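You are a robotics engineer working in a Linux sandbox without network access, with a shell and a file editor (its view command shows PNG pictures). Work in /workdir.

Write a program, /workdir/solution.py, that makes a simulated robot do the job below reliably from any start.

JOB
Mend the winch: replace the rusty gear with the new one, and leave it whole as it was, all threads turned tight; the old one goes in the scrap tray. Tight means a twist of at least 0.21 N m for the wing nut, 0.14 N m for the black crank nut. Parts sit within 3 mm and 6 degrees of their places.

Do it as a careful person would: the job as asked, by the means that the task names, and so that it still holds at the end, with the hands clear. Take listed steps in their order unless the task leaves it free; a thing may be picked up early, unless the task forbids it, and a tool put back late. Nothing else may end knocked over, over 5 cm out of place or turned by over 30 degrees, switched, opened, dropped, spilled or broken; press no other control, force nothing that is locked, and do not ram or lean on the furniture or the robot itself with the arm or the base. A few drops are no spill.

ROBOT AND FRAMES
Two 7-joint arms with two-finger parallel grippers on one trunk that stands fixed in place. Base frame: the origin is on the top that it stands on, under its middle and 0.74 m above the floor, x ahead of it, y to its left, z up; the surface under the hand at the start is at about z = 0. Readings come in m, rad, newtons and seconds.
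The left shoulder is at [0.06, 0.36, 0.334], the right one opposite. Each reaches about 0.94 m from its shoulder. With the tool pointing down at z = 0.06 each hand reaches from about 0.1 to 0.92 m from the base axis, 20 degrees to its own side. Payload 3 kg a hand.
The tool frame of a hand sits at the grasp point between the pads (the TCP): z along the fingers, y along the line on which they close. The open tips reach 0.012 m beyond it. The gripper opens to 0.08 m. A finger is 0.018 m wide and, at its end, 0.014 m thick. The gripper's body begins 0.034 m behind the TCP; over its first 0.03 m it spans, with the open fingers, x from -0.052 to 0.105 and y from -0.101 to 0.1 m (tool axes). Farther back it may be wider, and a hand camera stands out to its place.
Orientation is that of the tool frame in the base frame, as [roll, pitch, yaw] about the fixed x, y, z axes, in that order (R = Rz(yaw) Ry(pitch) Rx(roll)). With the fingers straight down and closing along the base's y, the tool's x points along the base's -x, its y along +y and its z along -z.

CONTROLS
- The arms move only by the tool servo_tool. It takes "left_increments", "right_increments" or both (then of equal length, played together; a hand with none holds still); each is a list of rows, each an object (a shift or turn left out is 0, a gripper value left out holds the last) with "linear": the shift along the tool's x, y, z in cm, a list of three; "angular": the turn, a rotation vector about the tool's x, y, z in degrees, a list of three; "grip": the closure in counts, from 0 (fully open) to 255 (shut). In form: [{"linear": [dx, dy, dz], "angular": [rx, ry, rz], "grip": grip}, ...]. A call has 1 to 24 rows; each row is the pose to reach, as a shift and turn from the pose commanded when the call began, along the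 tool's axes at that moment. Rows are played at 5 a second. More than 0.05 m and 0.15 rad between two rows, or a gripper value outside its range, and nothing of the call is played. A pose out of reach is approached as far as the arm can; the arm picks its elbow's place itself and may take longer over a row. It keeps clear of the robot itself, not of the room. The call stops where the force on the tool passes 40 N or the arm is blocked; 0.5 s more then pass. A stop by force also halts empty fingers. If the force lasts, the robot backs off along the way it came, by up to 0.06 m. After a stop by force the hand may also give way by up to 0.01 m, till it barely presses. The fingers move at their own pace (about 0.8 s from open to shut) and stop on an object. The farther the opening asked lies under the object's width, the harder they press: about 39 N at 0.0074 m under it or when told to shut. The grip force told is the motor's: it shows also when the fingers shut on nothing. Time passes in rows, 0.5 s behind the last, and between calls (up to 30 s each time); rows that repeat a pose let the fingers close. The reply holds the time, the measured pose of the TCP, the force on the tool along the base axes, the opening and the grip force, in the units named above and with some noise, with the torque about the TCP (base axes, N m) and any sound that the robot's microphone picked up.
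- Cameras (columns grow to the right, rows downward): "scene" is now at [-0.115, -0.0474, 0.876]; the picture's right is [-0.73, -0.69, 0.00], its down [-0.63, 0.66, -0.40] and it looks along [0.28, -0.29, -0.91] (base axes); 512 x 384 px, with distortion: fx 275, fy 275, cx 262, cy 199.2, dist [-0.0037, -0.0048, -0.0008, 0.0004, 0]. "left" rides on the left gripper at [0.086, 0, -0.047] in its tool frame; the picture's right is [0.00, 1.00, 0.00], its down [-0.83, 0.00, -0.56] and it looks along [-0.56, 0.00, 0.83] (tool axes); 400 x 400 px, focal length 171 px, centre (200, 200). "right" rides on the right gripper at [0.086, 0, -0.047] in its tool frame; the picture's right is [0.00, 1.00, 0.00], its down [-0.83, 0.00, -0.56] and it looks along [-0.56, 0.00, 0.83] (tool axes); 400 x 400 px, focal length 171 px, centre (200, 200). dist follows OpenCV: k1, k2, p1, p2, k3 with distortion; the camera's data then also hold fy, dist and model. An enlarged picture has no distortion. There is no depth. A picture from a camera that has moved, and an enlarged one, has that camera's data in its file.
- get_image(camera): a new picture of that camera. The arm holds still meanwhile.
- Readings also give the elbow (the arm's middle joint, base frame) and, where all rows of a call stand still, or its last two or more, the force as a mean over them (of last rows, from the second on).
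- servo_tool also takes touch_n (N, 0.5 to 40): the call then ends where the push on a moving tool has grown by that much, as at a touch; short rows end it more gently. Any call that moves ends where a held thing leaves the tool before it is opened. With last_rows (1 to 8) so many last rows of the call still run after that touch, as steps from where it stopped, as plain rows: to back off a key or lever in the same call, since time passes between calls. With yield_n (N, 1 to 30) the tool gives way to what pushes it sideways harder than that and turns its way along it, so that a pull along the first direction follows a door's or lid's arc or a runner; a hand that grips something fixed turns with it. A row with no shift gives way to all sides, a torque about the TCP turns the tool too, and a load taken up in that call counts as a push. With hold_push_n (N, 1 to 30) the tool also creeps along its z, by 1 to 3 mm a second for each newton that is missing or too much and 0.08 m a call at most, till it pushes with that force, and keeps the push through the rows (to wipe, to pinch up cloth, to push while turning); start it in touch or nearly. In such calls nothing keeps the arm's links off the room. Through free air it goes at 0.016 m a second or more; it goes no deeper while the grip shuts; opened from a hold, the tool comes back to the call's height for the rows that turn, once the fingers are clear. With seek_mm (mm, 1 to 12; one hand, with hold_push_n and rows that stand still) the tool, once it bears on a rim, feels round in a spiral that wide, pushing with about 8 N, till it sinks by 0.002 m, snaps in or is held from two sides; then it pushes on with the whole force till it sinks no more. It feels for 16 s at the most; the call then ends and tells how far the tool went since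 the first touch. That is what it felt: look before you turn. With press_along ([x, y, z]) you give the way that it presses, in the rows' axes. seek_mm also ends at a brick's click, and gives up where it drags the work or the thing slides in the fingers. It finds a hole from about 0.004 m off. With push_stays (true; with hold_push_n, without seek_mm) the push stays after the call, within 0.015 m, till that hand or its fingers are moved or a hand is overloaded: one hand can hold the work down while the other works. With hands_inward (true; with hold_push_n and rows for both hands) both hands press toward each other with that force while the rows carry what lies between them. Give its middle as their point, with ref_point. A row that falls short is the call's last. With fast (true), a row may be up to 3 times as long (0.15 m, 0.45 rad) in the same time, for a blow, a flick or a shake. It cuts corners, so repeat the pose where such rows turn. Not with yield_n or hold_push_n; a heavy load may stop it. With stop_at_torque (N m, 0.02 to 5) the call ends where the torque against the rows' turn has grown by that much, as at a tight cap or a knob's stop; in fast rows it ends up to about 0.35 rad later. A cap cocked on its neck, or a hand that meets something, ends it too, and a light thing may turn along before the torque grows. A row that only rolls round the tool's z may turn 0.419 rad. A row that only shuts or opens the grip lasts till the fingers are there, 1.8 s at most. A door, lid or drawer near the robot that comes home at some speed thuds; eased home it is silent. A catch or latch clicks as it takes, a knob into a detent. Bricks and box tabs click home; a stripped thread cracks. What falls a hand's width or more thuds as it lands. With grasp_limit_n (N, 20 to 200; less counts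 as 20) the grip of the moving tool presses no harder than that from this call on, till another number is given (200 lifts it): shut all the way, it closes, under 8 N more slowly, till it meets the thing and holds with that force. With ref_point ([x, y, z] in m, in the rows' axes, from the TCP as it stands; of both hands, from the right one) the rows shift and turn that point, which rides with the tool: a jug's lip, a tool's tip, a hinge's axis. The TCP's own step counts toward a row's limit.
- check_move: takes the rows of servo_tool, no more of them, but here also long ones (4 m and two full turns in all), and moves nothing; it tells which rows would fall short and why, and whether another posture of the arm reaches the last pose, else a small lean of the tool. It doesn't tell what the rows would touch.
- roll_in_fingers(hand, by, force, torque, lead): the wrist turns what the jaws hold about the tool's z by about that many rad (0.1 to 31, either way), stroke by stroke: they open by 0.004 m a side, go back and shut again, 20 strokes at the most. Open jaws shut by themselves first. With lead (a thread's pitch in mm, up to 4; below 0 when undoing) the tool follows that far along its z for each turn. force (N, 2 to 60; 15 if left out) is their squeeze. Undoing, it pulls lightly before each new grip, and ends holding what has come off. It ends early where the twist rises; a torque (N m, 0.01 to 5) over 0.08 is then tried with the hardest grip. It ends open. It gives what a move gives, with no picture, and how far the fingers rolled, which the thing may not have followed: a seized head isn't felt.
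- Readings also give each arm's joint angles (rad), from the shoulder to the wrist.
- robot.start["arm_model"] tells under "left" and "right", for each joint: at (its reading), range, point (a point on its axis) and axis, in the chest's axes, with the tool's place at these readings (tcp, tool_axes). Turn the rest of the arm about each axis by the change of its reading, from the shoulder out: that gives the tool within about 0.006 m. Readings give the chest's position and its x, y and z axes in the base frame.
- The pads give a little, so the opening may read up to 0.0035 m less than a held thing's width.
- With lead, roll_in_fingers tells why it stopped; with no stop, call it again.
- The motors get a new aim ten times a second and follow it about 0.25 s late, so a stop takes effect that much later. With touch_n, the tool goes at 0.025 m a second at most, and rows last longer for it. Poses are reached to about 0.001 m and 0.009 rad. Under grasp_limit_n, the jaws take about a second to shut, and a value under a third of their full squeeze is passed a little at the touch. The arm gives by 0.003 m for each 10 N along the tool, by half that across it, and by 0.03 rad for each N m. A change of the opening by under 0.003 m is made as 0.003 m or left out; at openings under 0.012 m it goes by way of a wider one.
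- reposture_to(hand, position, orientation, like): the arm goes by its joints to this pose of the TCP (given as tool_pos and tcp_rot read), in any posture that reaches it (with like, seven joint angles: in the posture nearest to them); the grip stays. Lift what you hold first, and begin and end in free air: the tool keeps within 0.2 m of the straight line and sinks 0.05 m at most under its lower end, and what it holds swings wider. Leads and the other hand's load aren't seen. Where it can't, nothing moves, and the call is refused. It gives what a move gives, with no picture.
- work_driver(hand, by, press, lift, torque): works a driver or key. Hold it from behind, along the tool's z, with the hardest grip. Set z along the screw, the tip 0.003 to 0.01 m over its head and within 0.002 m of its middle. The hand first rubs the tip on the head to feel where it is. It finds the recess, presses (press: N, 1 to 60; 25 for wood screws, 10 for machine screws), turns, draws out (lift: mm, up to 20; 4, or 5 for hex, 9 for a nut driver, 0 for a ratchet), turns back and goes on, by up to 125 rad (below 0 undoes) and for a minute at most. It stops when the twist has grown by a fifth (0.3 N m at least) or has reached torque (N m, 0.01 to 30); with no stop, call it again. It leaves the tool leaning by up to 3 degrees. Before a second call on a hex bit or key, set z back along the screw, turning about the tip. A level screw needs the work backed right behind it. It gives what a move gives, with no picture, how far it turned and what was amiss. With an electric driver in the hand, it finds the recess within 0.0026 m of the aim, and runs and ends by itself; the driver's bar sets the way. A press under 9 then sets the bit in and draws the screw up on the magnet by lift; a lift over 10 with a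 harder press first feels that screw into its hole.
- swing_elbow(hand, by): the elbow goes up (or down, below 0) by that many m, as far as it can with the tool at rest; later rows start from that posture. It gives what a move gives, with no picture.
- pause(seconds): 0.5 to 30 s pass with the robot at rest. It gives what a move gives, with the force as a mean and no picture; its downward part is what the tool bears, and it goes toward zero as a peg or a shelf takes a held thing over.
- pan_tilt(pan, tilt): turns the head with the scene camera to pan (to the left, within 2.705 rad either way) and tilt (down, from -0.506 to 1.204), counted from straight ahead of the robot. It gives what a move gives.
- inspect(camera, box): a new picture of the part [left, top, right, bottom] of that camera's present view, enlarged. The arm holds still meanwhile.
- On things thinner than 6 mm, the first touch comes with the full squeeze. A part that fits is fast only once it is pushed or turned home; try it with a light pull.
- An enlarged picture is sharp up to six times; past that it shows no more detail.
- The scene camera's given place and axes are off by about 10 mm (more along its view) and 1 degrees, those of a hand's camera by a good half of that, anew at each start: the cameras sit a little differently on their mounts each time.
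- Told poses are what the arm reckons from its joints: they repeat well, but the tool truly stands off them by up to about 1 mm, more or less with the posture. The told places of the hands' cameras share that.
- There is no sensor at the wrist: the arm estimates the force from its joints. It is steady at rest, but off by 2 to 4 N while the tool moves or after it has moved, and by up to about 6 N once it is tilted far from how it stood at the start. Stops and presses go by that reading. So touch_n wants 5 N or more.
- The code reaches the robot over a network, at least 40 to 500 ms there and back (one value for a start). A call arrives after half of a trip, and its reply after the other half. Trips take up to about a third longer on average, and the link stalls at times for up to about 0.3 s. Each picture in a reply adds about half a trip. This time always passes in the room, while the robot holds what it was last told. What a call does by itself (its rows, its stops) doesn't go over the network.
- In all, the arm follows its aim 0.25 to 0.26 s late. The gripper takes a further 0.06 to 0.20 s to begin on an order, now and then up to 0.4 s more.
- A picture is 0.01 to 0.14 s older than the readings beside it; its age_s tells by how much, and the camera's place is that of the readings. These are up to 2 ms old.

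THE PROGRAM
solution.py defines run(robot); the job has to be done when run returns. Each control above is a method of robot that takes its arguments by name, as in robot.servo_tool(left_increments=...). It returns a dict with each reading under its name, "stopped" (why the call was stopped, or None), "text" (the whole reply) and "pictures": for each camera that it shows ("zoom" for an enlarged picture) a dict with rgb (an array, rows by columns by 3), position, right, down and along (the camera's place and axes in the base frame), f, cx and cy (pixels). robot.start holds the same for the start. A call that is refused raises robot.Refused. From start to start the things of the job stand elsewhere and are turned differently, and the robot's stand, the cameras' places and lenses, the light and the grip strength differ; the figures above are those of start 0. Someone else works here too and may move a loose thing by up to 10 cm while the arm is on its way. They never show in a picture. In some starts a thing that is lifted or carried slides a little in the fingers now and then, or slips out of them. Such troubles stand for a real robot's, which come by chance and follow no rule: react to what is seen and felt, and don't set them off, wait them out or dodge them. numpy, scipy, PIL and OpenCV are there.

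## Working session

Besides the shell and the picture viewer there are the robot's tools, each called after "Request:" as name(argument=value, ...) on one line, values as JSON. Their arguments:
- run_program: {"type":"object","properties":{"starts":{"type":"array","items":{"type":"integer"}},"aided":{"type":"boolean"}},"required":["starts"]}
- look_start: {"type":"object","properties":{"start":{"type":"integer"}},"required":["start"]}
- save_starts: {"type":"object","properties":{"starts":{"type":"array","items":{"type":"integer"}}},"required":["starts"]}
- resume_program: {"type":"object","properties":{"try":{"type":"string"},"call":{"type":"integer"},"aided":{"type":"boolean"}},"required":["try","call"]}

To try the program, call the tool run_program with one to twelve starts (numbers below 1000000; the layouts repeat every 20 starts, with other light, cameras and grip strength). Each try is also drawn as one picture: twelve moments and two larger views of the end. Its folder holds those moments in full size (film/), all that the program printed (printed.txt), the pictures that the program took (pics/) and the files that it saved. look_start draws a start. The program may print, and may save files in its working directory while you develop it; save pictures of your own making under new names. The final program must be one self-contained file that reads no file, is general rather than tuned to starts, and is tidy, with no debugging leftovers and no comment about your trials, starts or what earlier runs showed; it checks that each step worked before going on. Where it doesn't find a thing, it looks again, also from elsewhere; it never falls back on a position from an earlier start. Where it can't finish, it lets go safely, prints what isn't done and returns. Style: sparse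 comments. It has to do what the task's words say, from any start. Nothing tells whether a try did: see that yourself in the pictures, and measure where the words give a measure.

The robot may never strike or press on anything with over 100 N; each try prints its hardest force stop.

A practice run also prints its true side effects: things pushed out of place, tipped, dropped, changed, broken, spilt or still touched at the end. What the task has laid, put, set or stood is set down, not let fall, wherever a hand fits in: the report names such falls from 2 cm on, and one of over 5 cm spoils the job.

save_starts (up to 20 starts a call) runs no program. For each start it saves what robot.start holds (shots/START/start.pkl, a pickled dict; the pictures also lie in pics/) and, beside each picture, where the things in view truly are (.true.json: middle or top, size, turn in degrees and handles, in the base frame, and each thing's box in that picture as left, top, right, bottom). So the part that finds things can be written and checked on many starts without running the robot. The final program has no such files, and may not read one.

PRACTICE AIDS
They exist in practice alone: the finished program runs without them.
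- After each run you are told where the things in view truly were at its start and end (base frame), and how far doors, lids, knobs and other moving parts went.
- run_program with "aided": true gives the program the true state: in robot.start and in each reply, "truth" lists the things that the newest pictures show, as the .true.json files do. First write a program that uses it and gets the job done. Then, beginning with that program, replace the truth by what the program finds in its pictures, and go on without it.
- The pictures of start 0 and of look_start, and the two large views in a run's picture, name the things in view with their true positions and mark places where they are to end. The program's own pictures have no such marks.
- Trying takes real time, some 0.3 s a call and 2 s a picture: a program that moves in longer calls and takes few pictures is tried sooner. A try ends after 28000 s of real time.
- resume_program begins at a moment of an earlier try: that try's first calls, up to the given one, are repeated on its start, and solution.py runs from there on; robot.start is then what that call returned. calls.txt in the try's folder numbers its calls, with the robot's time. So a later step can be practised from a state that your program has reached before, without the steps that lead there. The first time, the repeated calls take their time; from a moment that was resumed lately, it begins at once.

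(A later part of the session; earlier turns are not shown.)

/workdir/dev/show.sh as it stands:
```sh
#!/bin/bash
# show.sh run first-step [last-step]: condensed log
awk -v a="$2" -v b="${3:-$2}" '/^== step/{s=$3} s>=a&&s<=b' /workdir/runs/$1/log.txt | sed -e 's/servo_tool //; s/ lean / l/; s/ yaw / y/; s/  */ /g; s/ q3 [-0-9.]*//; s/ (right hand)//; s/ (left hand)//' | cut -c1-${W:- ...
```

```bash
cd /workdir; for s in 12 16 10 5 21 23; do echo "-- $s"; grep -h "wiggle\|SLID\|slid True" runs/025_start$s/log.txt | cut -c1-120 | uniq | head -12; done; W=140 dev/show.sh 025_start12 6 6 | sed -n '1,16p'; W=140 dev/show.sh 025_start16 12 12 | sed -n '/align/,$p' | grep -v "^ T" | head -32
```

```text
-- 12
        SLID? winch crank [-1.7  0.1  0.5] tilt 3 vs 0.0
        SLID? winch crank [-2.2 -0.3  0.6] tilt 3 vs 0.1
        SLID? winch crank [-1.8 -0.6  0.7] tilt 3 vs 0.1
        SLID? winch crank [-2.6  0.6 -1.5] tilt 0 vs 0.2
        SLID? winch crank [-1.   1.  -1.1] tilt 3 vs 0.1
   > wiggle crank 0.0006
        SLID? winch crank [-1.2  0.  -1.5] tilt 3 vs 0.3
        SLID? winch crank [-1.2  1.  -2.2] tilt 3 vs 0.2
-- 16
        SLID? winch crank [-1.  -0.4  0.8] tilt 3 vs 0.1
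        SLID? winch crank [-0.7  0.   0.2] tilt 3 vs 0.2
        SLID? winch crank [-0.8  0.6  0.2] tilt 3 vs 0.2
   > wiggle crank 0.0006
   > wiggle crank 0.0010
-- 10
        SLID? winch crank [-1.2 -0.3  0.5] tilt 3 vs 0.1
        SLID? winch crank [0.5 0.5 0.9] tilt 3 vs 0.2
        SLID? winch crank [0.4 0.6 0.4] tilt 3 vs 0.1
-- 5
        SLID? winch crank [-0.7  0.1  0.8] tilt 3 vs 0.2
        SLID? winch crank [-0.5  0.1  0. ] tilt 3 vs 0.1
        SLID? winch crank [-1.4 -0.1  0.2] tilt 3 vs 0.2
        SLID? winch crank [-1.  -0.5 -0.1] tilt 3 vs 0.2
     hold [-30.3 0.0 16.0] yaw 179.8 lean 2.0 slid True change [0.57 0.02 0.55] [-0.01 -2.16 -0.19] world [336.8 196.4 1
-- 21
        SLID? winch crank [-0.7  0.3  0.9] tilt 3 vs 0.0
        SLID? winch crank [-1.   0.2  0.4] tilt 4 vs 0.2
        SLID? winch crank [-0.8  0.3  1.1] tilt 4 vs 0.3
        SLID? winch crank [-0.7  0.6  0.6] tilt 3 vs 0.2
   > wiggle crank 0.0006
-- 23
        SLID? winch crank [-2.4 -0.2  0.5] tilt 3 vs 0.5
        SLID? winch crank [-3.1 -0.1  0.4] tilt 3 vs 0.2
        SLID? winch crank [-2.7 -0.7  0.4] tilt 3 vs 0.2
        SLID? winch crank [-2.7 -0.3  1.2] tilt 3 vs 0.2
        SLID? winch crank [-3.  -0.2 -2.2] tilt 0 vs 0.5
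   > wiggle crank 0.0006
== step 6 take_off wing nut after call 98
 > grasp right wing nut 
 #99 right=3 t203 [388.7 38.8 134.4] y-149.9 l0.1 f[-2. 2. -0.] tq -0.16 w 44.6 q7 -2.59
 #100 right=15 t207 [258.4 -60.0 135.0] y104.5 l0.1 f[0. 1. 0.] tq -0.04 w 14.6 q7 -0.99
 #101 swing_elbow hand=right by=0.2 t208 [258.5 -59.7 135.1] y104.7 l0.2 f[0. 1. 0.] tq -0.03 w 14.6 q7 -0.99
 T winch crank [0.372, 0.068, 0.024] y32.0 t0 z0.0
 #103 inspect camer=right box=[105, 129, 298, 322]
 T wing nut [0.22, 0.088, 0.067] y-75.0 t0 z0.058 & [0.259, -0.059, 0.067] y-75.0 t0 z0.058
 match n2462 [239.2 14.6 0.0] y-75.3 l0.0 q 0.77 (0.3s)
 > trace_fitted wing nut
 match n298 [258.5 -59.0 58.1] y-75.4 l0.0 q 0.89 (0.1s)
 #104 right=1 t210 [258.5 -59.7 135.1] y104.7 l0.2 f[0. 1. 0.] tq -0.02 w 14.6 q7 -0.99
 #105 right=11 touch=8 t213 [258.1 -59.4 82.2] y104.7 l0.1 f[0. 1. 2.] tq -0.12 w 14.6 q7 -0.72
 #106 right=1 t214 [258.4 -59.3 82.3] y104.6 l0.1 f[2. 2. 1.] tq -0.16 w 2.5 q7 -0.72
 #107 right=5 t215 [258.6 -58.9 82.5] y-168.3 l0.1 f[-0. 1. 1.] tq -0.17 w 2.5 q7 -2.16
 #108 right=14 t219 [258.8 -58.9 82.3] y11.7 l0.2 f[0. 0. 2.] tq -0.08 w 2.5 q7 0.93
 > align wing nut 0.0100
 #285 left_=14 t631 [341.4 141.5 114.2] y7.0 l0.1 f[-0. 0. -1.] tq -0.02 w 2.3 q7 0.88
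 #286 swing_elbow hand=left by=0.2 t632 [341.5 141.5 114.1] y6.9 l0.1 f[-0. 0. -1.] tq -0.02 w 2.3 q7 0.88
 #288 inspect camer=left box=[0, 0, 274, 274]
 match n1866 [305.0 73.8 0.0] y-118.2 l0.0 q 0.85 (0.2s)
 #289 left_=1 t635 [341.5 141.5 114.1] y6.9 l0.1 f[-0. 0. -1.] tq -0.03 w 2.3 q7 0.88
 #290 swing_elbow hand=left by=0.2 t636 [341.5 141.5 114.1] y6.9 l0.1 f[-1. 0. -1.] tq -0.03 w 2.3 q7 0.88
 > trace_held left
 #292 inspect camer=left box=[132, 205, 257, 330]
 nominal q 0.77 [341.2 141.5 90.1] y7.0 l0.1
 match n298 [341.5 141.5 89.9] y7.1 l0.3 q 0.75 (0.1s)
 hold [0.5 0.0 24.1] y0.0 l0.1 slid False change [ 0. 0. -0.] [0. 0. 0.] world [341.0 141.4 90.0] yaw 6.9 lean 0.1
 #293 left_=3 touch=6 t640 [341.7 141.5 102.4] y6.9 l0.1 f[0. 2. 2.] tq 0.03 w 2.3 q7 0.82
 #294 left_=3 touch=6 t641 [341.1 140.6 92.8] y6.9 l0.1 f[ 1. -0. 0.] tq 0.09 w 2.3 q7 0.76
 #295 left_=3 touch=5 t642 [341.3 140.8 88.4] y6.9 l0.1 f[ 0. -1. 0.] tq -0.10 w 2.3 q7 0.73 STOP row 3: touch; line
 #296 left_=17 t647 [340.3 141.2 88.0] y-172.6 l0.2 f[ 2. 2. -2.] tq 0.02 w 2.3 q7 -2.38
 #297 left_=2 t648 [340.2 141.2 88.5] y-172.6 l0.3 f[ 1. 0. -14.] tq -0.04 w 2.3 q7 -2.37
 #298 left_=1 t649 [340.8 141.4 88.0] y-172.5 l0.2 f[-2. 2. -4.] tq -0.04 w 2.3 q7 -2.38
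 #299 left_=14 t653 [341.5 141.3 88.8] y7.2 l0.0 f[1. 3. 0.] tq 0.03 w 2.3 q7 0.77
 #300 left_=10 stop_=0.294 t656 [340.9 141.3 88.3] y-173.1 l0.1 f[0. 1. 2.] tq -0.09 w 2.3 q7 -2.35
 #301 left_=14 t661 [341.0 141.3 88.3] y7.0 l0.1 f[0. 3. 0.] tq 0.11 w 2.3 q7 0.80
 #302 left_=10 stop_=0.294 t664 [341.4 141.3 87.8] y-173.4 l0.1 f[0. 5. 2.] tq -0.06 w 2.3 q7 -2.33
 #303 left_=14 t668 [340.6 141.3 88.1] y6.9 l0.1 f[1. 1. 2.] tq -0.06 w 2.3 q7 0.82
 #304 left_=10 stop_=0.294 t672 [341.8 141.5 87.5] y-172.7 l0.0 f[4. 3. 1.] tq -0.02 w 2.3 q7 -2.30
 #305 left_=14 t676 [340.9 141.5 87.3] y7.2 l0.1 f[-0. 2. 0.] tq -0.10 w 2.3 q7 0.84
 #306 left_=10 stop_=0.294 t680 [341.9 141.3 86.6] y-173.1 l0.2 f[2. 5. 0.] tq 0.01 w 2.3 q7 -2.25
 #307 left_=14 t684 [341.5 141.4 86.7] y6.9 l0.2 f[0. 0. 2.] tq 0.02 w 2.3 q7 0.91
 #308 left_=10 stop_=0.294 t687 [341.0 141.4 86.5] y-173.0 l0.1 f[0. 2. 3.] tq 0.00 w 2.3 q7 -1.91
 #309 left_=14 t692 [341.4 141.5 86.2] y7.2 l0.2 f[1. 0. 1.] tq 0.08 w 2.3 q7 1.11
 #310 left_=10 stop_=0.294 t694 [340.8 141.5 85.6] y-173.2 l0.2 f[-1. 3. 2.] tq 0.09 w 2.3 q7 -1.52
 #311 left_=14 t699 [341.0 141.5 86.1] y7.2 l0.1 f[0. 3. 1.] tq 0.00 w 2.3 q7 1.07
 #312 left_=10 stop_=0.294 t702 [341.0 141.5 85.7] y-173.2 l0.2 f[-0. 1. 2.] tq 0.03 w 2.3 q7 -1.54
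```

```bash
cd /workdir; ls; wc -l src/*.py dev/*; cat src/10_geometry.py src/20_shapes.py
```

```text
__pycache__
dev
pics
runs
shots
solution.py
src
start0
   168 src/10_geometry.py
    74 src/20_shapes.py
   229 src/30_vision.py
    82 src/35_colour.py
   207 src/40_arm.py
   102 src/50_things.py
   123 src/60_eyes.py
   150 src/70_hands.py
   290 src/80_job.py
   162 dev/base.py
     3 dev/build.sh
    76 dev/geo.py
    17 dev/lay.py
    15 dev/lib.py
   201 dev/log.py
    13 dev/mont.py
    83 dev/shapes_param.py
     3 dev/show.sh
    62 dev/st.py
    17 dev/surv.py
    20 dev/x_cal.py
    34 dev/x_reach.py
    25 dev/x_read.py
    36 dev/x_survey.py
  2192 total
import math

import cv2
import numpy as np
from scipy.optimize import least_squares
from scipy.spatial.transform import Rotation

PI = math.pi
X, Y, Z = np.eye(3)


def wrap(a, period=2 * PI):
    return (a + period / 2) % period - period / 2


def norm(v):
    return float(np.linalg.norm(v))


def unit(v):
    return v / (np.linalg.norm(v, axis=-1, keepdims=True) + 1e-12)


def turn(vector):
    return Rotation.from_rotvec(vector).as_matrix()


def turn_vector(R):
    return Rotation.from_matrix(R).as_rotvec()


def pose(p=(0, 0, 0), R=None):
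    T = np.eye(4)
    T[:3, 3] = p
    if R is not None:
        T[:3, :3] = R
    return T


def level(p, yaw=0.0):
    return pose(p, turn(yaw * Z))


def inverse(T):
    return pose(-T[:3, :3].T @ T[:3, 3], T[:3, :3].T)


def apply(T, points):
    return np.asarray(points, float) @ T[:3, :3].T + T[:3, 3]


def moved(T, shift):
    return pose(T[:3, 3] + shift, T[:3, :3])


def heading(T):
    return math.atan2(T[1, 0] - T[0, 1], T[0, 0] + T[1, 1])


def lean(T):
    return math.acos(np.clip(T[2, 2], -1, 1))


def circle(count):
    a = (np.arange(count) + 0.5) * 2 * PI / count
    return np.c_[np.cos(a), np.sin(a), np.zeros(count)]


class Shape:
    """Edge samples, round walls and convex solids of a rigid thing, in metres."""

    def __init__(self, spacing=0.002, roughness=0.00025):
        self.spacing, self.roughness = spacing, roughness
        self.edges = np.zeros((0, 4, 3))  # point, tangent, normals of the two faces
        self.blunt = np.zeros(0, bool)  # such edges show only in the outline
        self.walls, self.solids = [], []

    def edge(self, points, tangent, first, second):
        block = np.stack(np.broadcast_arrays(points, tangent, first, second), 1)
        self.edges = np.concatenate([self.edges, block])
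        self.blunt = np.r_[self.blunt, np.zeros(len(block), bool)]
        return self

    def rounded(self):
        self.blunt[:] = True
        return self

    def line(self, a, b, first, second):
        count = max(1, int(norm(b - a) / self.spacing + 0.3))
        steps = (np.arange(count)[:, None] + 0.5) / count
        return self.edge(a + steps * (b - a), unit(b - a), first, second)

    def ring(self, x, y, radius, z, face=Z, outer=False):
        out = circle(max(12, int(2 * PI * radius / self.spacing)))
        return self.edge([x, y, z] + radius * out, np.cross(Z, out), face, out if outer else face)

    def outline(self, corners, z, face=Z):
        corners = np.c_[corners, np.full(len(corners), z)]
        for a, b in zip(corners, np.roll(corners, -1, 0)):
            self.line(a, b, face, face)
        return self

    def prism(self, corners, low, high, edges='top foot sides'):
        corners = np.c_[corners, np.zeros(len(corners))]
        nexts = np.roll(corners, -1, 0)
        outs = unit(np.cross(nexts - corners, Z))
        for a, b, out, before in zip(corners, nexts, outs, np.roll(outs, 1, 0)):
            if 'top' in edges:
                self.line(a + high * Z, b + high * Z, Z, out)
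            if 'foot' in edges:
                self.line(a + low * Z, b + low * Z, -Z, out)
            if 'sides' in edges:
                self.line(a + low * Z, a + high * Z, before, out)
        planes = np.r_[np.c_[outs, -(outs * corners).sum(1)], [[0, 0, 1, -high], [0, 0, -1, low]]]
        self.solids.append((planes, np.r_[corners + low * Z, corners + high * Z]))
        return self

    def box(self, x0, x1, y0, y1, low, high, edges='top foot sides'):
        return self.prism(np.array([[x0, y0], [x1, y0], [x1, y1], [x0, y1]]), low, high, edges)

    def cylinder(self, x, y, radius, low, high, edges='top foot sides'):
        if 'top' in edges:
            self.ring(x, y, radius, high, Z, True)
        if 'foot' in edges:
            self.ring(x, y, radius, low, -Z, True)
        if 'sides' in edges:
            self.walls.append((np.array([x, y, low]), np.array([x, y, high]), radius))
        return self.prism([x, y] + radius * circle(16)[:, :2], low, high, '')

    def add(self, other, T=np.eye(4)):
        edges = other.edges @ T[:3, :3].T
        edges[:, 0] += T[:3, 3]
        self.edges, self.blunt = np.concatenate([self.edges, edges]), np.r_[self.blunt, other.blunt]
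        self.walls += [(apply(T, a), apply(T, b), radius) for a, b, radius in other.walls]
        self.solids += [(planes @ inverse(T), apply(T, hull)) for planes, hull in other.solids]
        return self

    def corners(self):
        return np.concatenate([hull for _, hull in self.solids])

    def hides(self, points, eye):
        hidden = np.zeros(len(points), bool)
        for planes, _ in self.solids:
            start = points @ planes[:, :3].T + planes[:, 3] + 0.0003
            slope = planes[:, :3] @ eye + planes[:, 3] + 0.0003 - start
            cross = -start / np.where(abs(slope) < 1e-12, 1e-12, slope)
            enter = np.where(slope < 0, cross, 0).max(1).clip(0)
            leave = np.where(slope >= 0, cross, 1).min(1).clip(None, 1)
            hidden |= enter < leave
        return hidden

    def seen_from(self, eye):
        """Points and tangents of the edges and outlines that are visible from eye."""
        sight = unit(eye - self.edges[:, 0])
        facing = np.einsum('ni,nki->nk', sight, self.edges[:, 2:]) > 0.03
        found = [self.edges[facing.any(1) & ~(self.blunt & facing.all(1)), :2]]
        for a, b, radius in self.walls:
            axis = unit(b - a)
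            across = eye - a - axis * (axis @ (eye - a))
            if norm(across) > 2 * radius:
                c = radius / norm(across)
                count = max(1, int(norm(b - a) / self.spacing + 0.3))
                middle = a + (np.arange(count)[:, None] + 0.5) / count * (b - a) + radius * c * unit(across)
                side = radius * math.sqrt(1 - c * c) * np.cross(axis, unit(across))
                found += [np.stack(np.broadcast_arrays(middle + s * side, axis), 1) for s in (-1, 1)]
        found = np.concatenate(found)
        found = found[~self.hides(found[:, 0], eye)]
        return found[:, 0], found[:, 1]


# The winch's axes: x from the drum to the spindle, y toward the crank's handle, z up.
STUD, SPINDLE, DRUM, PIN_TOP = 0.076, 0.029, -0.025, 0.109
UPRIGHT = pose(R=np.array([X, Z, -Y]).T)
SIDEWAYS = pose(R=np.array([Y, Z, X]).T)


def hexagon(flat):
    return circle(6)[:, :2] * flat / math.cos(PI / 6)


def frame_shape():
    s = Shape(0.003).box(-0.0952, 0.0952, -0.0501, 0.0501, 0.0068, 0.0092).rounded()
    s.spacing = 0.002
    for x in (-STUD, STUD):
        s.cylinder(x, 0, 0.007, 0.009, 0.054, 'top sides').cylinder(x, 0, 0.0029, 0.054, 0.066, 'sides')
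    s.cylinder(DRUM, 0, 0.041, 0.012, 0.024, '').cylinder(DRUM, 0, 0.034, 0.024, 0.0521, 'top')
    s.cylinder(SPINDLE, 0, 0.009, 0.009, 0.012, 'top').cylinder(SPINDLE, 0, 0.0044, 0.012, 0.1, 'sides')
    return s.cylinder(SPINDLE, 0, 0.004, 0.1, 0.109, 'sides')


def plate_shape():
    s = Shape().box(-0.092, 0.092, -0.023, 0.023, 0, 0.004)
    s.box(-0.0498, 0.0498, 0.0234, 0.0258, 0, 0.0116).box(-0.0498, 0.0498, -0.0258, -0.0234, 0, 0.0116)
    for x, radius in ((-STUD, 0.0033), (STUD, 0.0033), (DRUM, 0.0049), (SPINDLE, 0.0117)):
        s.ring(x, 0, radius, 0.004).ring(x, 0, radius, 0, -Z)
    return s


def gear_shape():
    s = Shape(0.0015).cylinder(0, 0, 0.0135, 0, 0.012, '').cylinder(0, 0, 0.011, 0.012, 0.0715)
    s.prism(hexagon(0.0085), 0.0715, 0.087, 'top sides')
    return s.ring(0, 0, 0.005, 0.087).ring(0, 0, 0.005, 0, -Z)


def knob_shape():
    s = Shape(0.0015, 0.0005).cylinder(0, 0, 0.0148, 0, 0.0148, 'foot sides')
    return s.ring(0, 0, 0.0133, 0.016).ring(0, 0, 0.004, 0, -Z)


def crank_shape():
    s = Shape(0.0015).box(-0.0089, 0.0089, 0.012, 0.085, 0.003, 0.004, 'top foot').rounded()
    s.cylinder(0, 0, 0.0155, 0, 0.016).outline(hexagon(0.0087), 0.016).outline(hexagon(0.0087), 0, -Z)
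    return s.cylinder(0, 0.075, 0.0102, 0.01, 0.046, 'sides')


def wing_shape():
    s = Shape(0.001).cylinder(0, 0, 0.0075, 0, 0.01).ring(0, 0, 0.0033, 0.01).ring(0, 0, 0.0033, 0, -Z)
    profile = np.array([[7.5, 3.3], [16, 9.3], [16.5, 17], [14.8, 18.7], [10.3, 18.8], [6.2, 10]]) / 1000
    blade = Shape(0.001).prism(profile, -0.0016, 0.0016, 'top foot')
    return s.add(blade, UPRIGHT).add(blade, level(0 * Z, PI) @ UPRIGHT)


def tray_shape():
    rim = np.array([[-0.075, -0.06], [0.075, -0.06], [0.075, 0.06], [-0.075, 0.06]])
    return Shape(0.004).prism(rim, 0, 0.035).outline(rim, 0.035)


def finger_shape(width):
    """The clear edges of both fingers in the tool's axes; lengths in mm from the pad's face."""
    lines = (((9, 1, 10.1), (9, 13, 10.1)), ((9, 9.5, -4), (9, 9.5, 9)), ((9, 14.35, -4), (9, 14.35, 9)),
             ((-9, 1, -4.75), (-9, 7, -4.75)), ((-9, 0.25, -4.5), (-9, 0.25, 1)), ((-8, 8, -5.5), (8, 8, -5.5)),
             ((9, 15.9, -5.5), (9, 23.6, -17.5)), ((-9, 8, -5.5), (-9, 15.7, -17.5)))
    blocks = (((0.3, -4.7), (14.3, -4.7), (14.3, 10), (0.3, 10)), ((20, -34), (26.5, -34), (26.5, -22), (15.8, -5.5), (8.1, -5.5)))
    s = Shape(0.001)
    for side in (-1, 1):
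        for ends in lines:
            a, b = (np.array(ends) / 1000 + width / 2 * Y - 0.0008 * Z) * [1, side, 1]
            s.line(a, b, X, X)
        for corners in blocks:
            corners = (np.array(corners) / 1000 + [width / 2, -0.0005]) * [side, 1]
            s.add(Shape().prism(corners[::side], -0.009, 0.009, ''), SIDEWAYS)
    return s.box(-0.052, 0.052, -0.1, 0.1, -0.036, -0.034, '')
```

```bash
cd /workdir; cat src/30_vision.py src/35_colour.py
```

```text
def sample(image, uv):
    """Bilinear values of image at an (n, k, 2) array of pixel places."""
    uv = (uv - 0.5).astype(np.float32)
    return cv2.remap(image, uv[..., 0], uv[..., 1], cv2.INTER_LINEAR, borderMode=cv2.BORDER_REPLICATE)


class Mount:
    """Where a hand's camera sits on its tool: as told, and the measured correction."""

    def __init__(self, told):
        self.told, self.error = told, np.zeros(6)

    def true(self):
        return self.told @ pose(self.error[:3], turn(self.error[3:]))


def camera_pose(picture):
    axes = np.c_[picture['right'], picture['down'], picture['along']]
    return pose(picture['position'], Rotation.from_matrix(axes).as_matrix())


class View:
    """A picture with its camera; for a hand's camera also the tool's pose and its fingers."""

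    def __init__(self, picture, mount=None, width=None, place=None):
        self.rgb = np.ascontiguousarray(picture['rgb'][:, :, :3])
        self.image = cv2.GaussianBlur(self.rgb.astype(np.float32), (0, 0), 0.8)
        self.size = np.array(self.rgb.shape[1::-1])
        self.f, self.centre = picture['f'], np.array([picture['cx'], picture['cy']])
        self.mount, self.told, self.fingers, self.maps = mount, camera_pose(picture), None, {}
        if mount:
            self.tool = self.told @ inverse(mount.told)
            if place is not None:
                self.tool[:3, 3] = place
            if width is not None:
                self.fingers = finger_shape(width)

    def camera(self):
        return self.tool @ self.mount.true() if self.mount else self.told

    def project(self, points):
        c = apply(inverse(self.camera()), points)
        return self.f * c[..., :2] / np.maximum(c[..., 2:], 1e-3) + self.centre

    def on_level(self, uv, z):
        T = self.camera()
        rays = np.concatenate([(uv - self.centre) / self.f, np.ones(uv.shape[:-1] + (1,))], -1) @ T[:3, :3].T
        return T[:3, 3] + rays * ((z - T[2, 3]) / np.minimum(rays[..., 2:], -1e-3))

    def inside(self, uv, margin=3):
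        return ((uv > margin) & (uv < self.size - margin)).all(-1)

    def visible(self, shape, T, others=()):
        """Visible edge points of a shape (its own axes), with their pixels and normals."""
        eye = self.camera()[:3, 3]
        points, tangents = shape.seen_from(apply(inverse(T), eye))
        world = apply(T, points)
        uv = self.project(world)
        along = self.project(apply(T, points + 1e-4 * tangents)) - uv
        keep = self.inside(uv)
        if self.fingers and shape is not self.fingers:
            others = list(others) + [(self.fingers, self.tool)]
        for other, at in others:
            keep &= ~other.hides(apply(inverse(at), world), apply(inverse(at), eye))
        return points[keep], uv[keep], unit(along[keep])[:, ::-1] * [1, -1]

    def edges(self, uv, normals, reach):
        """The clearest edge near each pixel along its normal: offset and contrast."""
        steps = np.arange(-math.ceil(reach) - 1.5, math.ceil(reach) + 1.6, 0.5)
        line = uv[:, None] + steps[:, None] * normals[:, None]
        along = (normals[:, ::-1] * [1, -1])[:, None]
        values = sum(sample(self.image, line + k * along) for k in (-1.5, 0, 1.5)) / 3
        slope = np.linalg.norm(values[:, 4:] - values[:, :-4], axis=2)
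        steps, rows = steps[2:-2], np.arange(len(uv))
        contrast = slope / (values[:, 2:-2].mean(2) + 30)
        peak = (slope[:, 1:-1] >= slope[:, :-2]) & (slope[:, 1:-1] > slope[:, 2:])
        merit = peak * np.sqrt(contrast[:, 1:-1].clip(0, 0.5)) * np.exp(-0.7 * (steps[1:-1] / reach) ** 2)
        best = merit.argmax(1) + 1
        a, b, c = (slope[rows, best + k] for k in (-1, 0, 1))
        offset = steps[best] + (0.25 * (a - c) / np.minimum(a - 2 * b + c, -1e-6)).clip(-0.5, 0.5)
        return offset, contrast[rows, best] * peak[rows, best - 1]

    def ridges(self, radius):
        """Edge strength for eight directions of the normal, spread by radius pixels."""
        radius = max(1, round(radius))
        if radius not in self.maps:
            gx, gy = (cv2.Sobel(self.image, cv2.CV_32F, k, 1 - k) / 4 for k in (1, 0))
            light = self.image.mean(2) + 30
            slopes = [np.linalg.norm(math.cos(k * PI / 8) * gx + math.sin(k * PI / 8) * gy, axis=2) / light for k in range(8)]
            disc = cv2.getStructuringElement(cv2.MORPH_ELLIPSE, (2 * radius - 1,) * 2)
            strengths = [np.sqrt(((slopes[k] - 1.5 * slopes[k - 4] - 0.03) / 0.2).clip(0, 1)) for k in range(8)]
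            maps = np.stack([cv2.GaussianBlur(cv2.dilate(s, disc), (0, 0), 0.3 + radius / 2) for s in strengths])
            maps[:, [0, -1]] = maps[:, :, [0, -1]] = 0
            self.maps[radius] = maps
        return self.maps[radius]

    def scale(self, point):
        """Pixels a metre at that point."""
        return self.f / max(0.03, apply(inverse(self.camera()), point)[2])

    def cover(self, shape, T):
        """Mask of the pixels that the shape fills."""
        mask = np.zeros(self.rgb.shape[:2], np.uint8)
        for _, hull in shape.solids:
            corners = self.project(apply(T, hull)).clip(-5000, 5000)
            cv2.fillConvexPoly(mask, cv2.convexHull(corners.astype(np.int32)), 1)
        return mask > 0


def grid(span, step, axes=(X, Y)):
    ticks = np.arange(-round(span / step), round(span / step) + 1) * step
    return np.stack(np.meshgrid(*[ticks] * len(axes)), -1).reshape(-1, len(axes)) @ np.array(axes)


def search(views, shape, poses, shifts, step, others=()):
    """Each pose at its best shift, as (score, pose), the best first."""
    ranked = []
    for T in poses:
        total, count = np.zeros(len(shifts)), 1e-9
        for view in views:
            points, _, normals = view.visible(shape, T, others)
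            if len(points) < 10:
                continue
            few = np.linspace(0, len(points) - 1, min(len(points), 200)).astype(int)
            bins = np.round(np.arctan2(normals[few, 1], normals[few, 0]) * 8 / PI).astype(int) % 8
            back = inverse(view.camera())
            c = (apply(back @ T, points[few]) + (shifts @ back[:3, :3].T)[:, None]).astype(np.float32)
            u, v = ((view.f * c[..., k] / c[..., 2] + view.centre[k]).clip(0, view.size[k] - 1).astype(int) for k in (0, 1))
            total += view.ridges(0.7 * step * view.scale(T[:3, 3]))[bins, v, u].sum(1)
            count += len(few)
        best = total.argmax()
        ranked.append((total[best] / count, moved(T, shifts[best])))
    return sorted(ranked, key=lambda entry: -entry[0])


def edge_rows(view, shape, T, reach, others):
    """Pixel misfits of the edges, their weights, and their slopes by the pose and by the mount."""
    points, uv, normals = view.visible(shape, T, others)
    if not len(points):
        return np.zeros(0), np.zeros(0), np.zeros((0, 6)), np.zeros((0, 6))
    slack = max(1.0, view.scale(T[:3, 3]) * shape.roughness)
    offset, contrast = view.edges(uv, normals, reach * slack)
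    camera, arms = view.camera(), points @ T[:3, :3].T
    c = apply(inverse(camera), arms + T[:3, 3])
    pull = view.f / c[:, 2:] * np.c_[normals, -(normals * c[:, :2]).sum(1) / c[:, 2]] / slack
    outer = pull @ camera[:3, :3].T
    trust = ((contrast - 0.03) / 0.1).clip(0, 1)
    return offset / slack, trust, np.c_[outer, np.cross(arms, outer)], -np.c_[pull, np.cross(c, pull)]


def support(views, shape, T, others=()):
    """The share of the shape's edges that the pictures show where they should be."""
    rows = [edge_rows(view, shape, T, 1.5, others) for view in views]
    hits = np.concatenate([trust * np.exp(-(miss / 1.2) ** 2) for miss, trust, _, _ in rows])
    return hits.sum() / max(len(hits), 30)


def fit(views, shape, T, spread, others=(), prior=None, axes=np.eye(3), mount=None, reaches=(5, 3, 2, 1.5, 1.5)):
    """Refines a pose on the edges; spread is its play about prior (shifts and turns along axes).
    With mount, that is corrected too, with the fingers as a second witness."""
    prior = T if prior is None else prior
    frame = np.kron(np.eye(2), axes)
    stiffness = np.zeros((12, 12))
    stiffness[:6, :6] = frame @ np.diag(np.array(spread, float) ** -2) @ frame.T
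    stiffness[6:, 6:] = np.diag(np.repeat([0.01, 0.015], 3) ** -2 if mount else np.full(6, 1e18))
    for reach in reaches:
        rows = [edge_rows(view, shape, T, reach, others) for view in views] if shape else []
        for view in views if mount else ():
            miss, trust, by_pose, by_mount = edge_rows(view, view.fingers, view.tool, reach, ())
            rows.append((miss, trust, 0 * by_pose, by_mount))
        miss, trust, by_pose, by_mount = (np.concatenate(column) for column in zip(*rows))
        slopes = np.c_[by_pose, by_mount]
        if not mount:
            trust = trust / math.sqrt(1 + trust.sum() / 4)  # neighbouring edges err alike
        off = np.r_[T[:3, 3] - prior[:3, 3], turn_vector(T[:3, :3] @ prior[:3, :3].T), mount.error if mount else np.zeros(6)]
        step = np.zeros(12)
        for _ in range(6):
            weighted = slopes.T * (trust / (1 + ((miss - slopes @ step) / (0.35 * reach)) ** 2) ** 2 / 2)
            step = np.linalg.solve(weighted @ slopes + stiffness, weighted @ miss - stiffness @ off)
        T = pose(T[:3, 3] + step[:3], turn(step[3:6]) @ T[:3, :3])
        if mount:
            mount.error = mount.error + step[6:]
    return T


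def turned(T, angles, axis=Z):
    return [pose(T[:3, 3], turn(a * axis) @ T[:3, :3]) for a in angles]


def match(views, shape, poses, shifts, step, spread, others=(), axes=np.eye(3), tries=3):
    """The best supported pose near any of the poses, and its support."""
    fits = [fit(views, shape, T, spread, others, axes=axes) for _, T in search(views, shape, poses, shifts, step, others)[:tries]]
    return max(((T, support(views, shape, T, others)) for T in fits), key=lambda entry: entry[1])


def sight_fingers(views):
    """Corrects a mount by the fingers alone, starting from the picture that shows them best."""
    mount, found = views[0].mount, []
    for view in views:
        mount.error = np.zeros(6)
        axes = view.camera()[:3, :3]
        for span, step in ((0.009, 0.0015), (0.002, 0.0005)):
            shifts = grid(span, step, axes.T * [[1.5], [1.5], [3]])
            T = search([view], view.fingers, [view.tool], shifts, 1.5 * step)[0][1]
            mount.error[:3] -= axes.T @ (T[:3, 3] - view.tool[:3, 3])
        fit([view], None, np.eye(4), np.ones(6), mount=mount)
        found.append((sum(support([each], each.fingers, each.tool) for each in views), mount.error))
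    mount.error = max(found, key=lambda entry: entry[0])[1]
    fit(views, None, np.eye(4), np.ones(6), mount=mount, reaches=(2, 1.5))


def reconcile(views, shape, poses):
    """Corrects a mount until its pictures agree on one pose, given the pose that each shows."""
    mount, corners, T = views[0].mount, shape.corners()[::12], poses[0]
    tips = [apply(view.tool, fingertips(0.04)) for view in views]

    def pixels(poses):
        return np.concatenate([np.r_[view.project(apply(T, corners)), view.project(p) / 2] for view, T, p in zip(views, poses, tips)])

    def misfit(x):
        mount.error = x[:6]
        return (pixels([T @ pose(x[6:9], turn(x[9:]))] * len(views)) - seen).ravel()

    seen = pixels(poses)
    x = least_squares(misfit, np.r_[mount.error, np.zeros(6)], x_scale=1e-3).x
    mount.error = x[:6]
    return fit(views, shape, T @ pose(x[6:9], turn(x[9:])), np.full(6, 0.01), mount=mount, reaches=(3, 2, 1.5, 1.5))


def colours(view):
    """Masks of the colours that matter, judged against the bench's wood."""
    logs = np.log(view.image + 8)
    red, blue, light = logs[..., 0] - logs[..., 1], logs[..., 2] - logs[..., 1], logs.mean(2)
    woody = (abs(red - 0.2) < 0.12) & (abs(blue + 0.37) < 0.16)
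    usual = [np.median(c[woody]) for c in (red, blue, light)] if woody.mean() > 0.03 else (0.2, -0.37, 4.6)
    red, blue, light = red - usual[0], blue - usual[1], light - usual[2]
    pale = (abs(red + 0.17) < 0.12) & (blue > 0.17) & (blue < 0.56)
    return {'wood': (abs(red) < 0.08) & (abs(blue - 0.01) < 0.15),
            'blue': (red < -0.26) & (blue > 0.56),
            'gold': blue < -0.33,
            'red': (red > 0.38) & (blue > -0.15),
            'rust': (red > 0.12) & (blue > -0.05) & (light < -0.2),
            'black': (red < 0.05) & (blue > 0.1) & (blue < 0.6) & (light < -0.45),
            'steel': pale & (light > -0.45)}


def blobs(view, colour, z, least, most):
    """Patches of a colour with an area (m2) in that range: their middles at height z, and areas."""
    mask = cv2.morphologyEx(colours(view)[colour].astype(np.uint8), cv2.MORPH_CLOSE, np.ones((5, 5), np.uint8))
    _, _, stats, middles = cv2.connectedComponentsWithStats(mask)
    found = []
    for pixels, uv in zip(stats[1:, cv2.CC_STAT_AREA], middles[1:]):
        point = view.on_level(uv + 0.5, z)
        area = pixels / view.scale(point) ** 2
        if pixels > 5 and least < area < most and -0.05 < point[0] < 0.62 and abs(point[1]) < 0.8:
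            found.append((point, area))
    return found


def colour_share(view, colour, shape, T):
    mask = view.cover(shape, T)
    return colours(view)[colour][mask].sum() / max(mask.sum(), 1)


class Bench:
    """A map of the bench from above. What isn't seen as bare wood is taken to rise steeply."""
    CELL, ORIGIN = 0.005, np.array([-0.15, -1.0])

    def __init__(self):
        x, y = np.meshgrid(np.arange(-0.15, 0.8, self.CELL), np.arange(-1.0, 1.0, self.CELL), indexing='ij')
        self.cells = np.stack([x, y, 0 * x], -1)
        self.bare = np.zeros(x.shape, bool)

    def learn(self, view):
        uv = view.project(self.cells)
        wood = sample(colours(view)['wood'].astype(np.float32), uv.clip(-10, 2000)) > 0.5
        near = self.distance(view.camera()[:3, 3]) < 0.55
        self.bare |= cv2.morphologyEx((wood & near & view.inside(uv)).astype(np.uint8), cv2.MORPH_OPEN, np.ones((3, 3), np.uint8)) > 0

    def distance(self, point):
        return np.linalg.norm(self.cells[..., :2] - point[:2], axis=2)

    def index(self, points):
        cells = np.round((points[..., :2] - self.ORIGIN) / self.CELL).astype(np.int32)
        return cells.clip(0, np.array(self.bare.shape, np.int32) - 1)

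    def footprint(self, points, margin=0.0):
        mask = cv2.fillConvexPoly(np.zeros(self.bare.shape, np.uint8), cv2.convexHull(self.index(points)[:, ::-1].copy()), 1)
        return self.widened(mask, margin) > 0

    def widened(self, field, margin):
        return cv2.dilate(field, cv2.getStructuringElement(cv2.MORPH_ELLIPSE, (2 * round(margin / self.CELL) + 1,) * 2))

    def heights(self, things, margin):
        strange = cv2.morphologyEx((~self.bare).astype(np.uint8), cv2.MORPH_OPEN, np.ones((4, 4), np.uint8))
        depth = cv2.distanceTransform(strange, cv2.DIST_L2, 5) * self.CELL
        depth = cv2.dilate(depth, np.ones((1, 25), np.uint8))
        field = np.where(strange, np.minimum(2 * depth, 0.27), -0.005).astype(np.float32)
        for shape, T in things:
            for _, hull in shape.solids:
                points = apply(T, hull)
                field[self.footprint(points) & (field < points[:, 2].max())] = points[:, 2].max()
        return self.widened(field, margin)

    def overlap(self, field, poses, points):
        """How deep the points reach into the field at each of the poses."""
        world = points @ poses[:, :3, :3].transpose(0, 2, 1) + poses[:, None, :3, 3]
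        cells = self.index(world)
        return (field[cells[..., 0], cells[..., 1]] - world[..., 2]).max(1)
```

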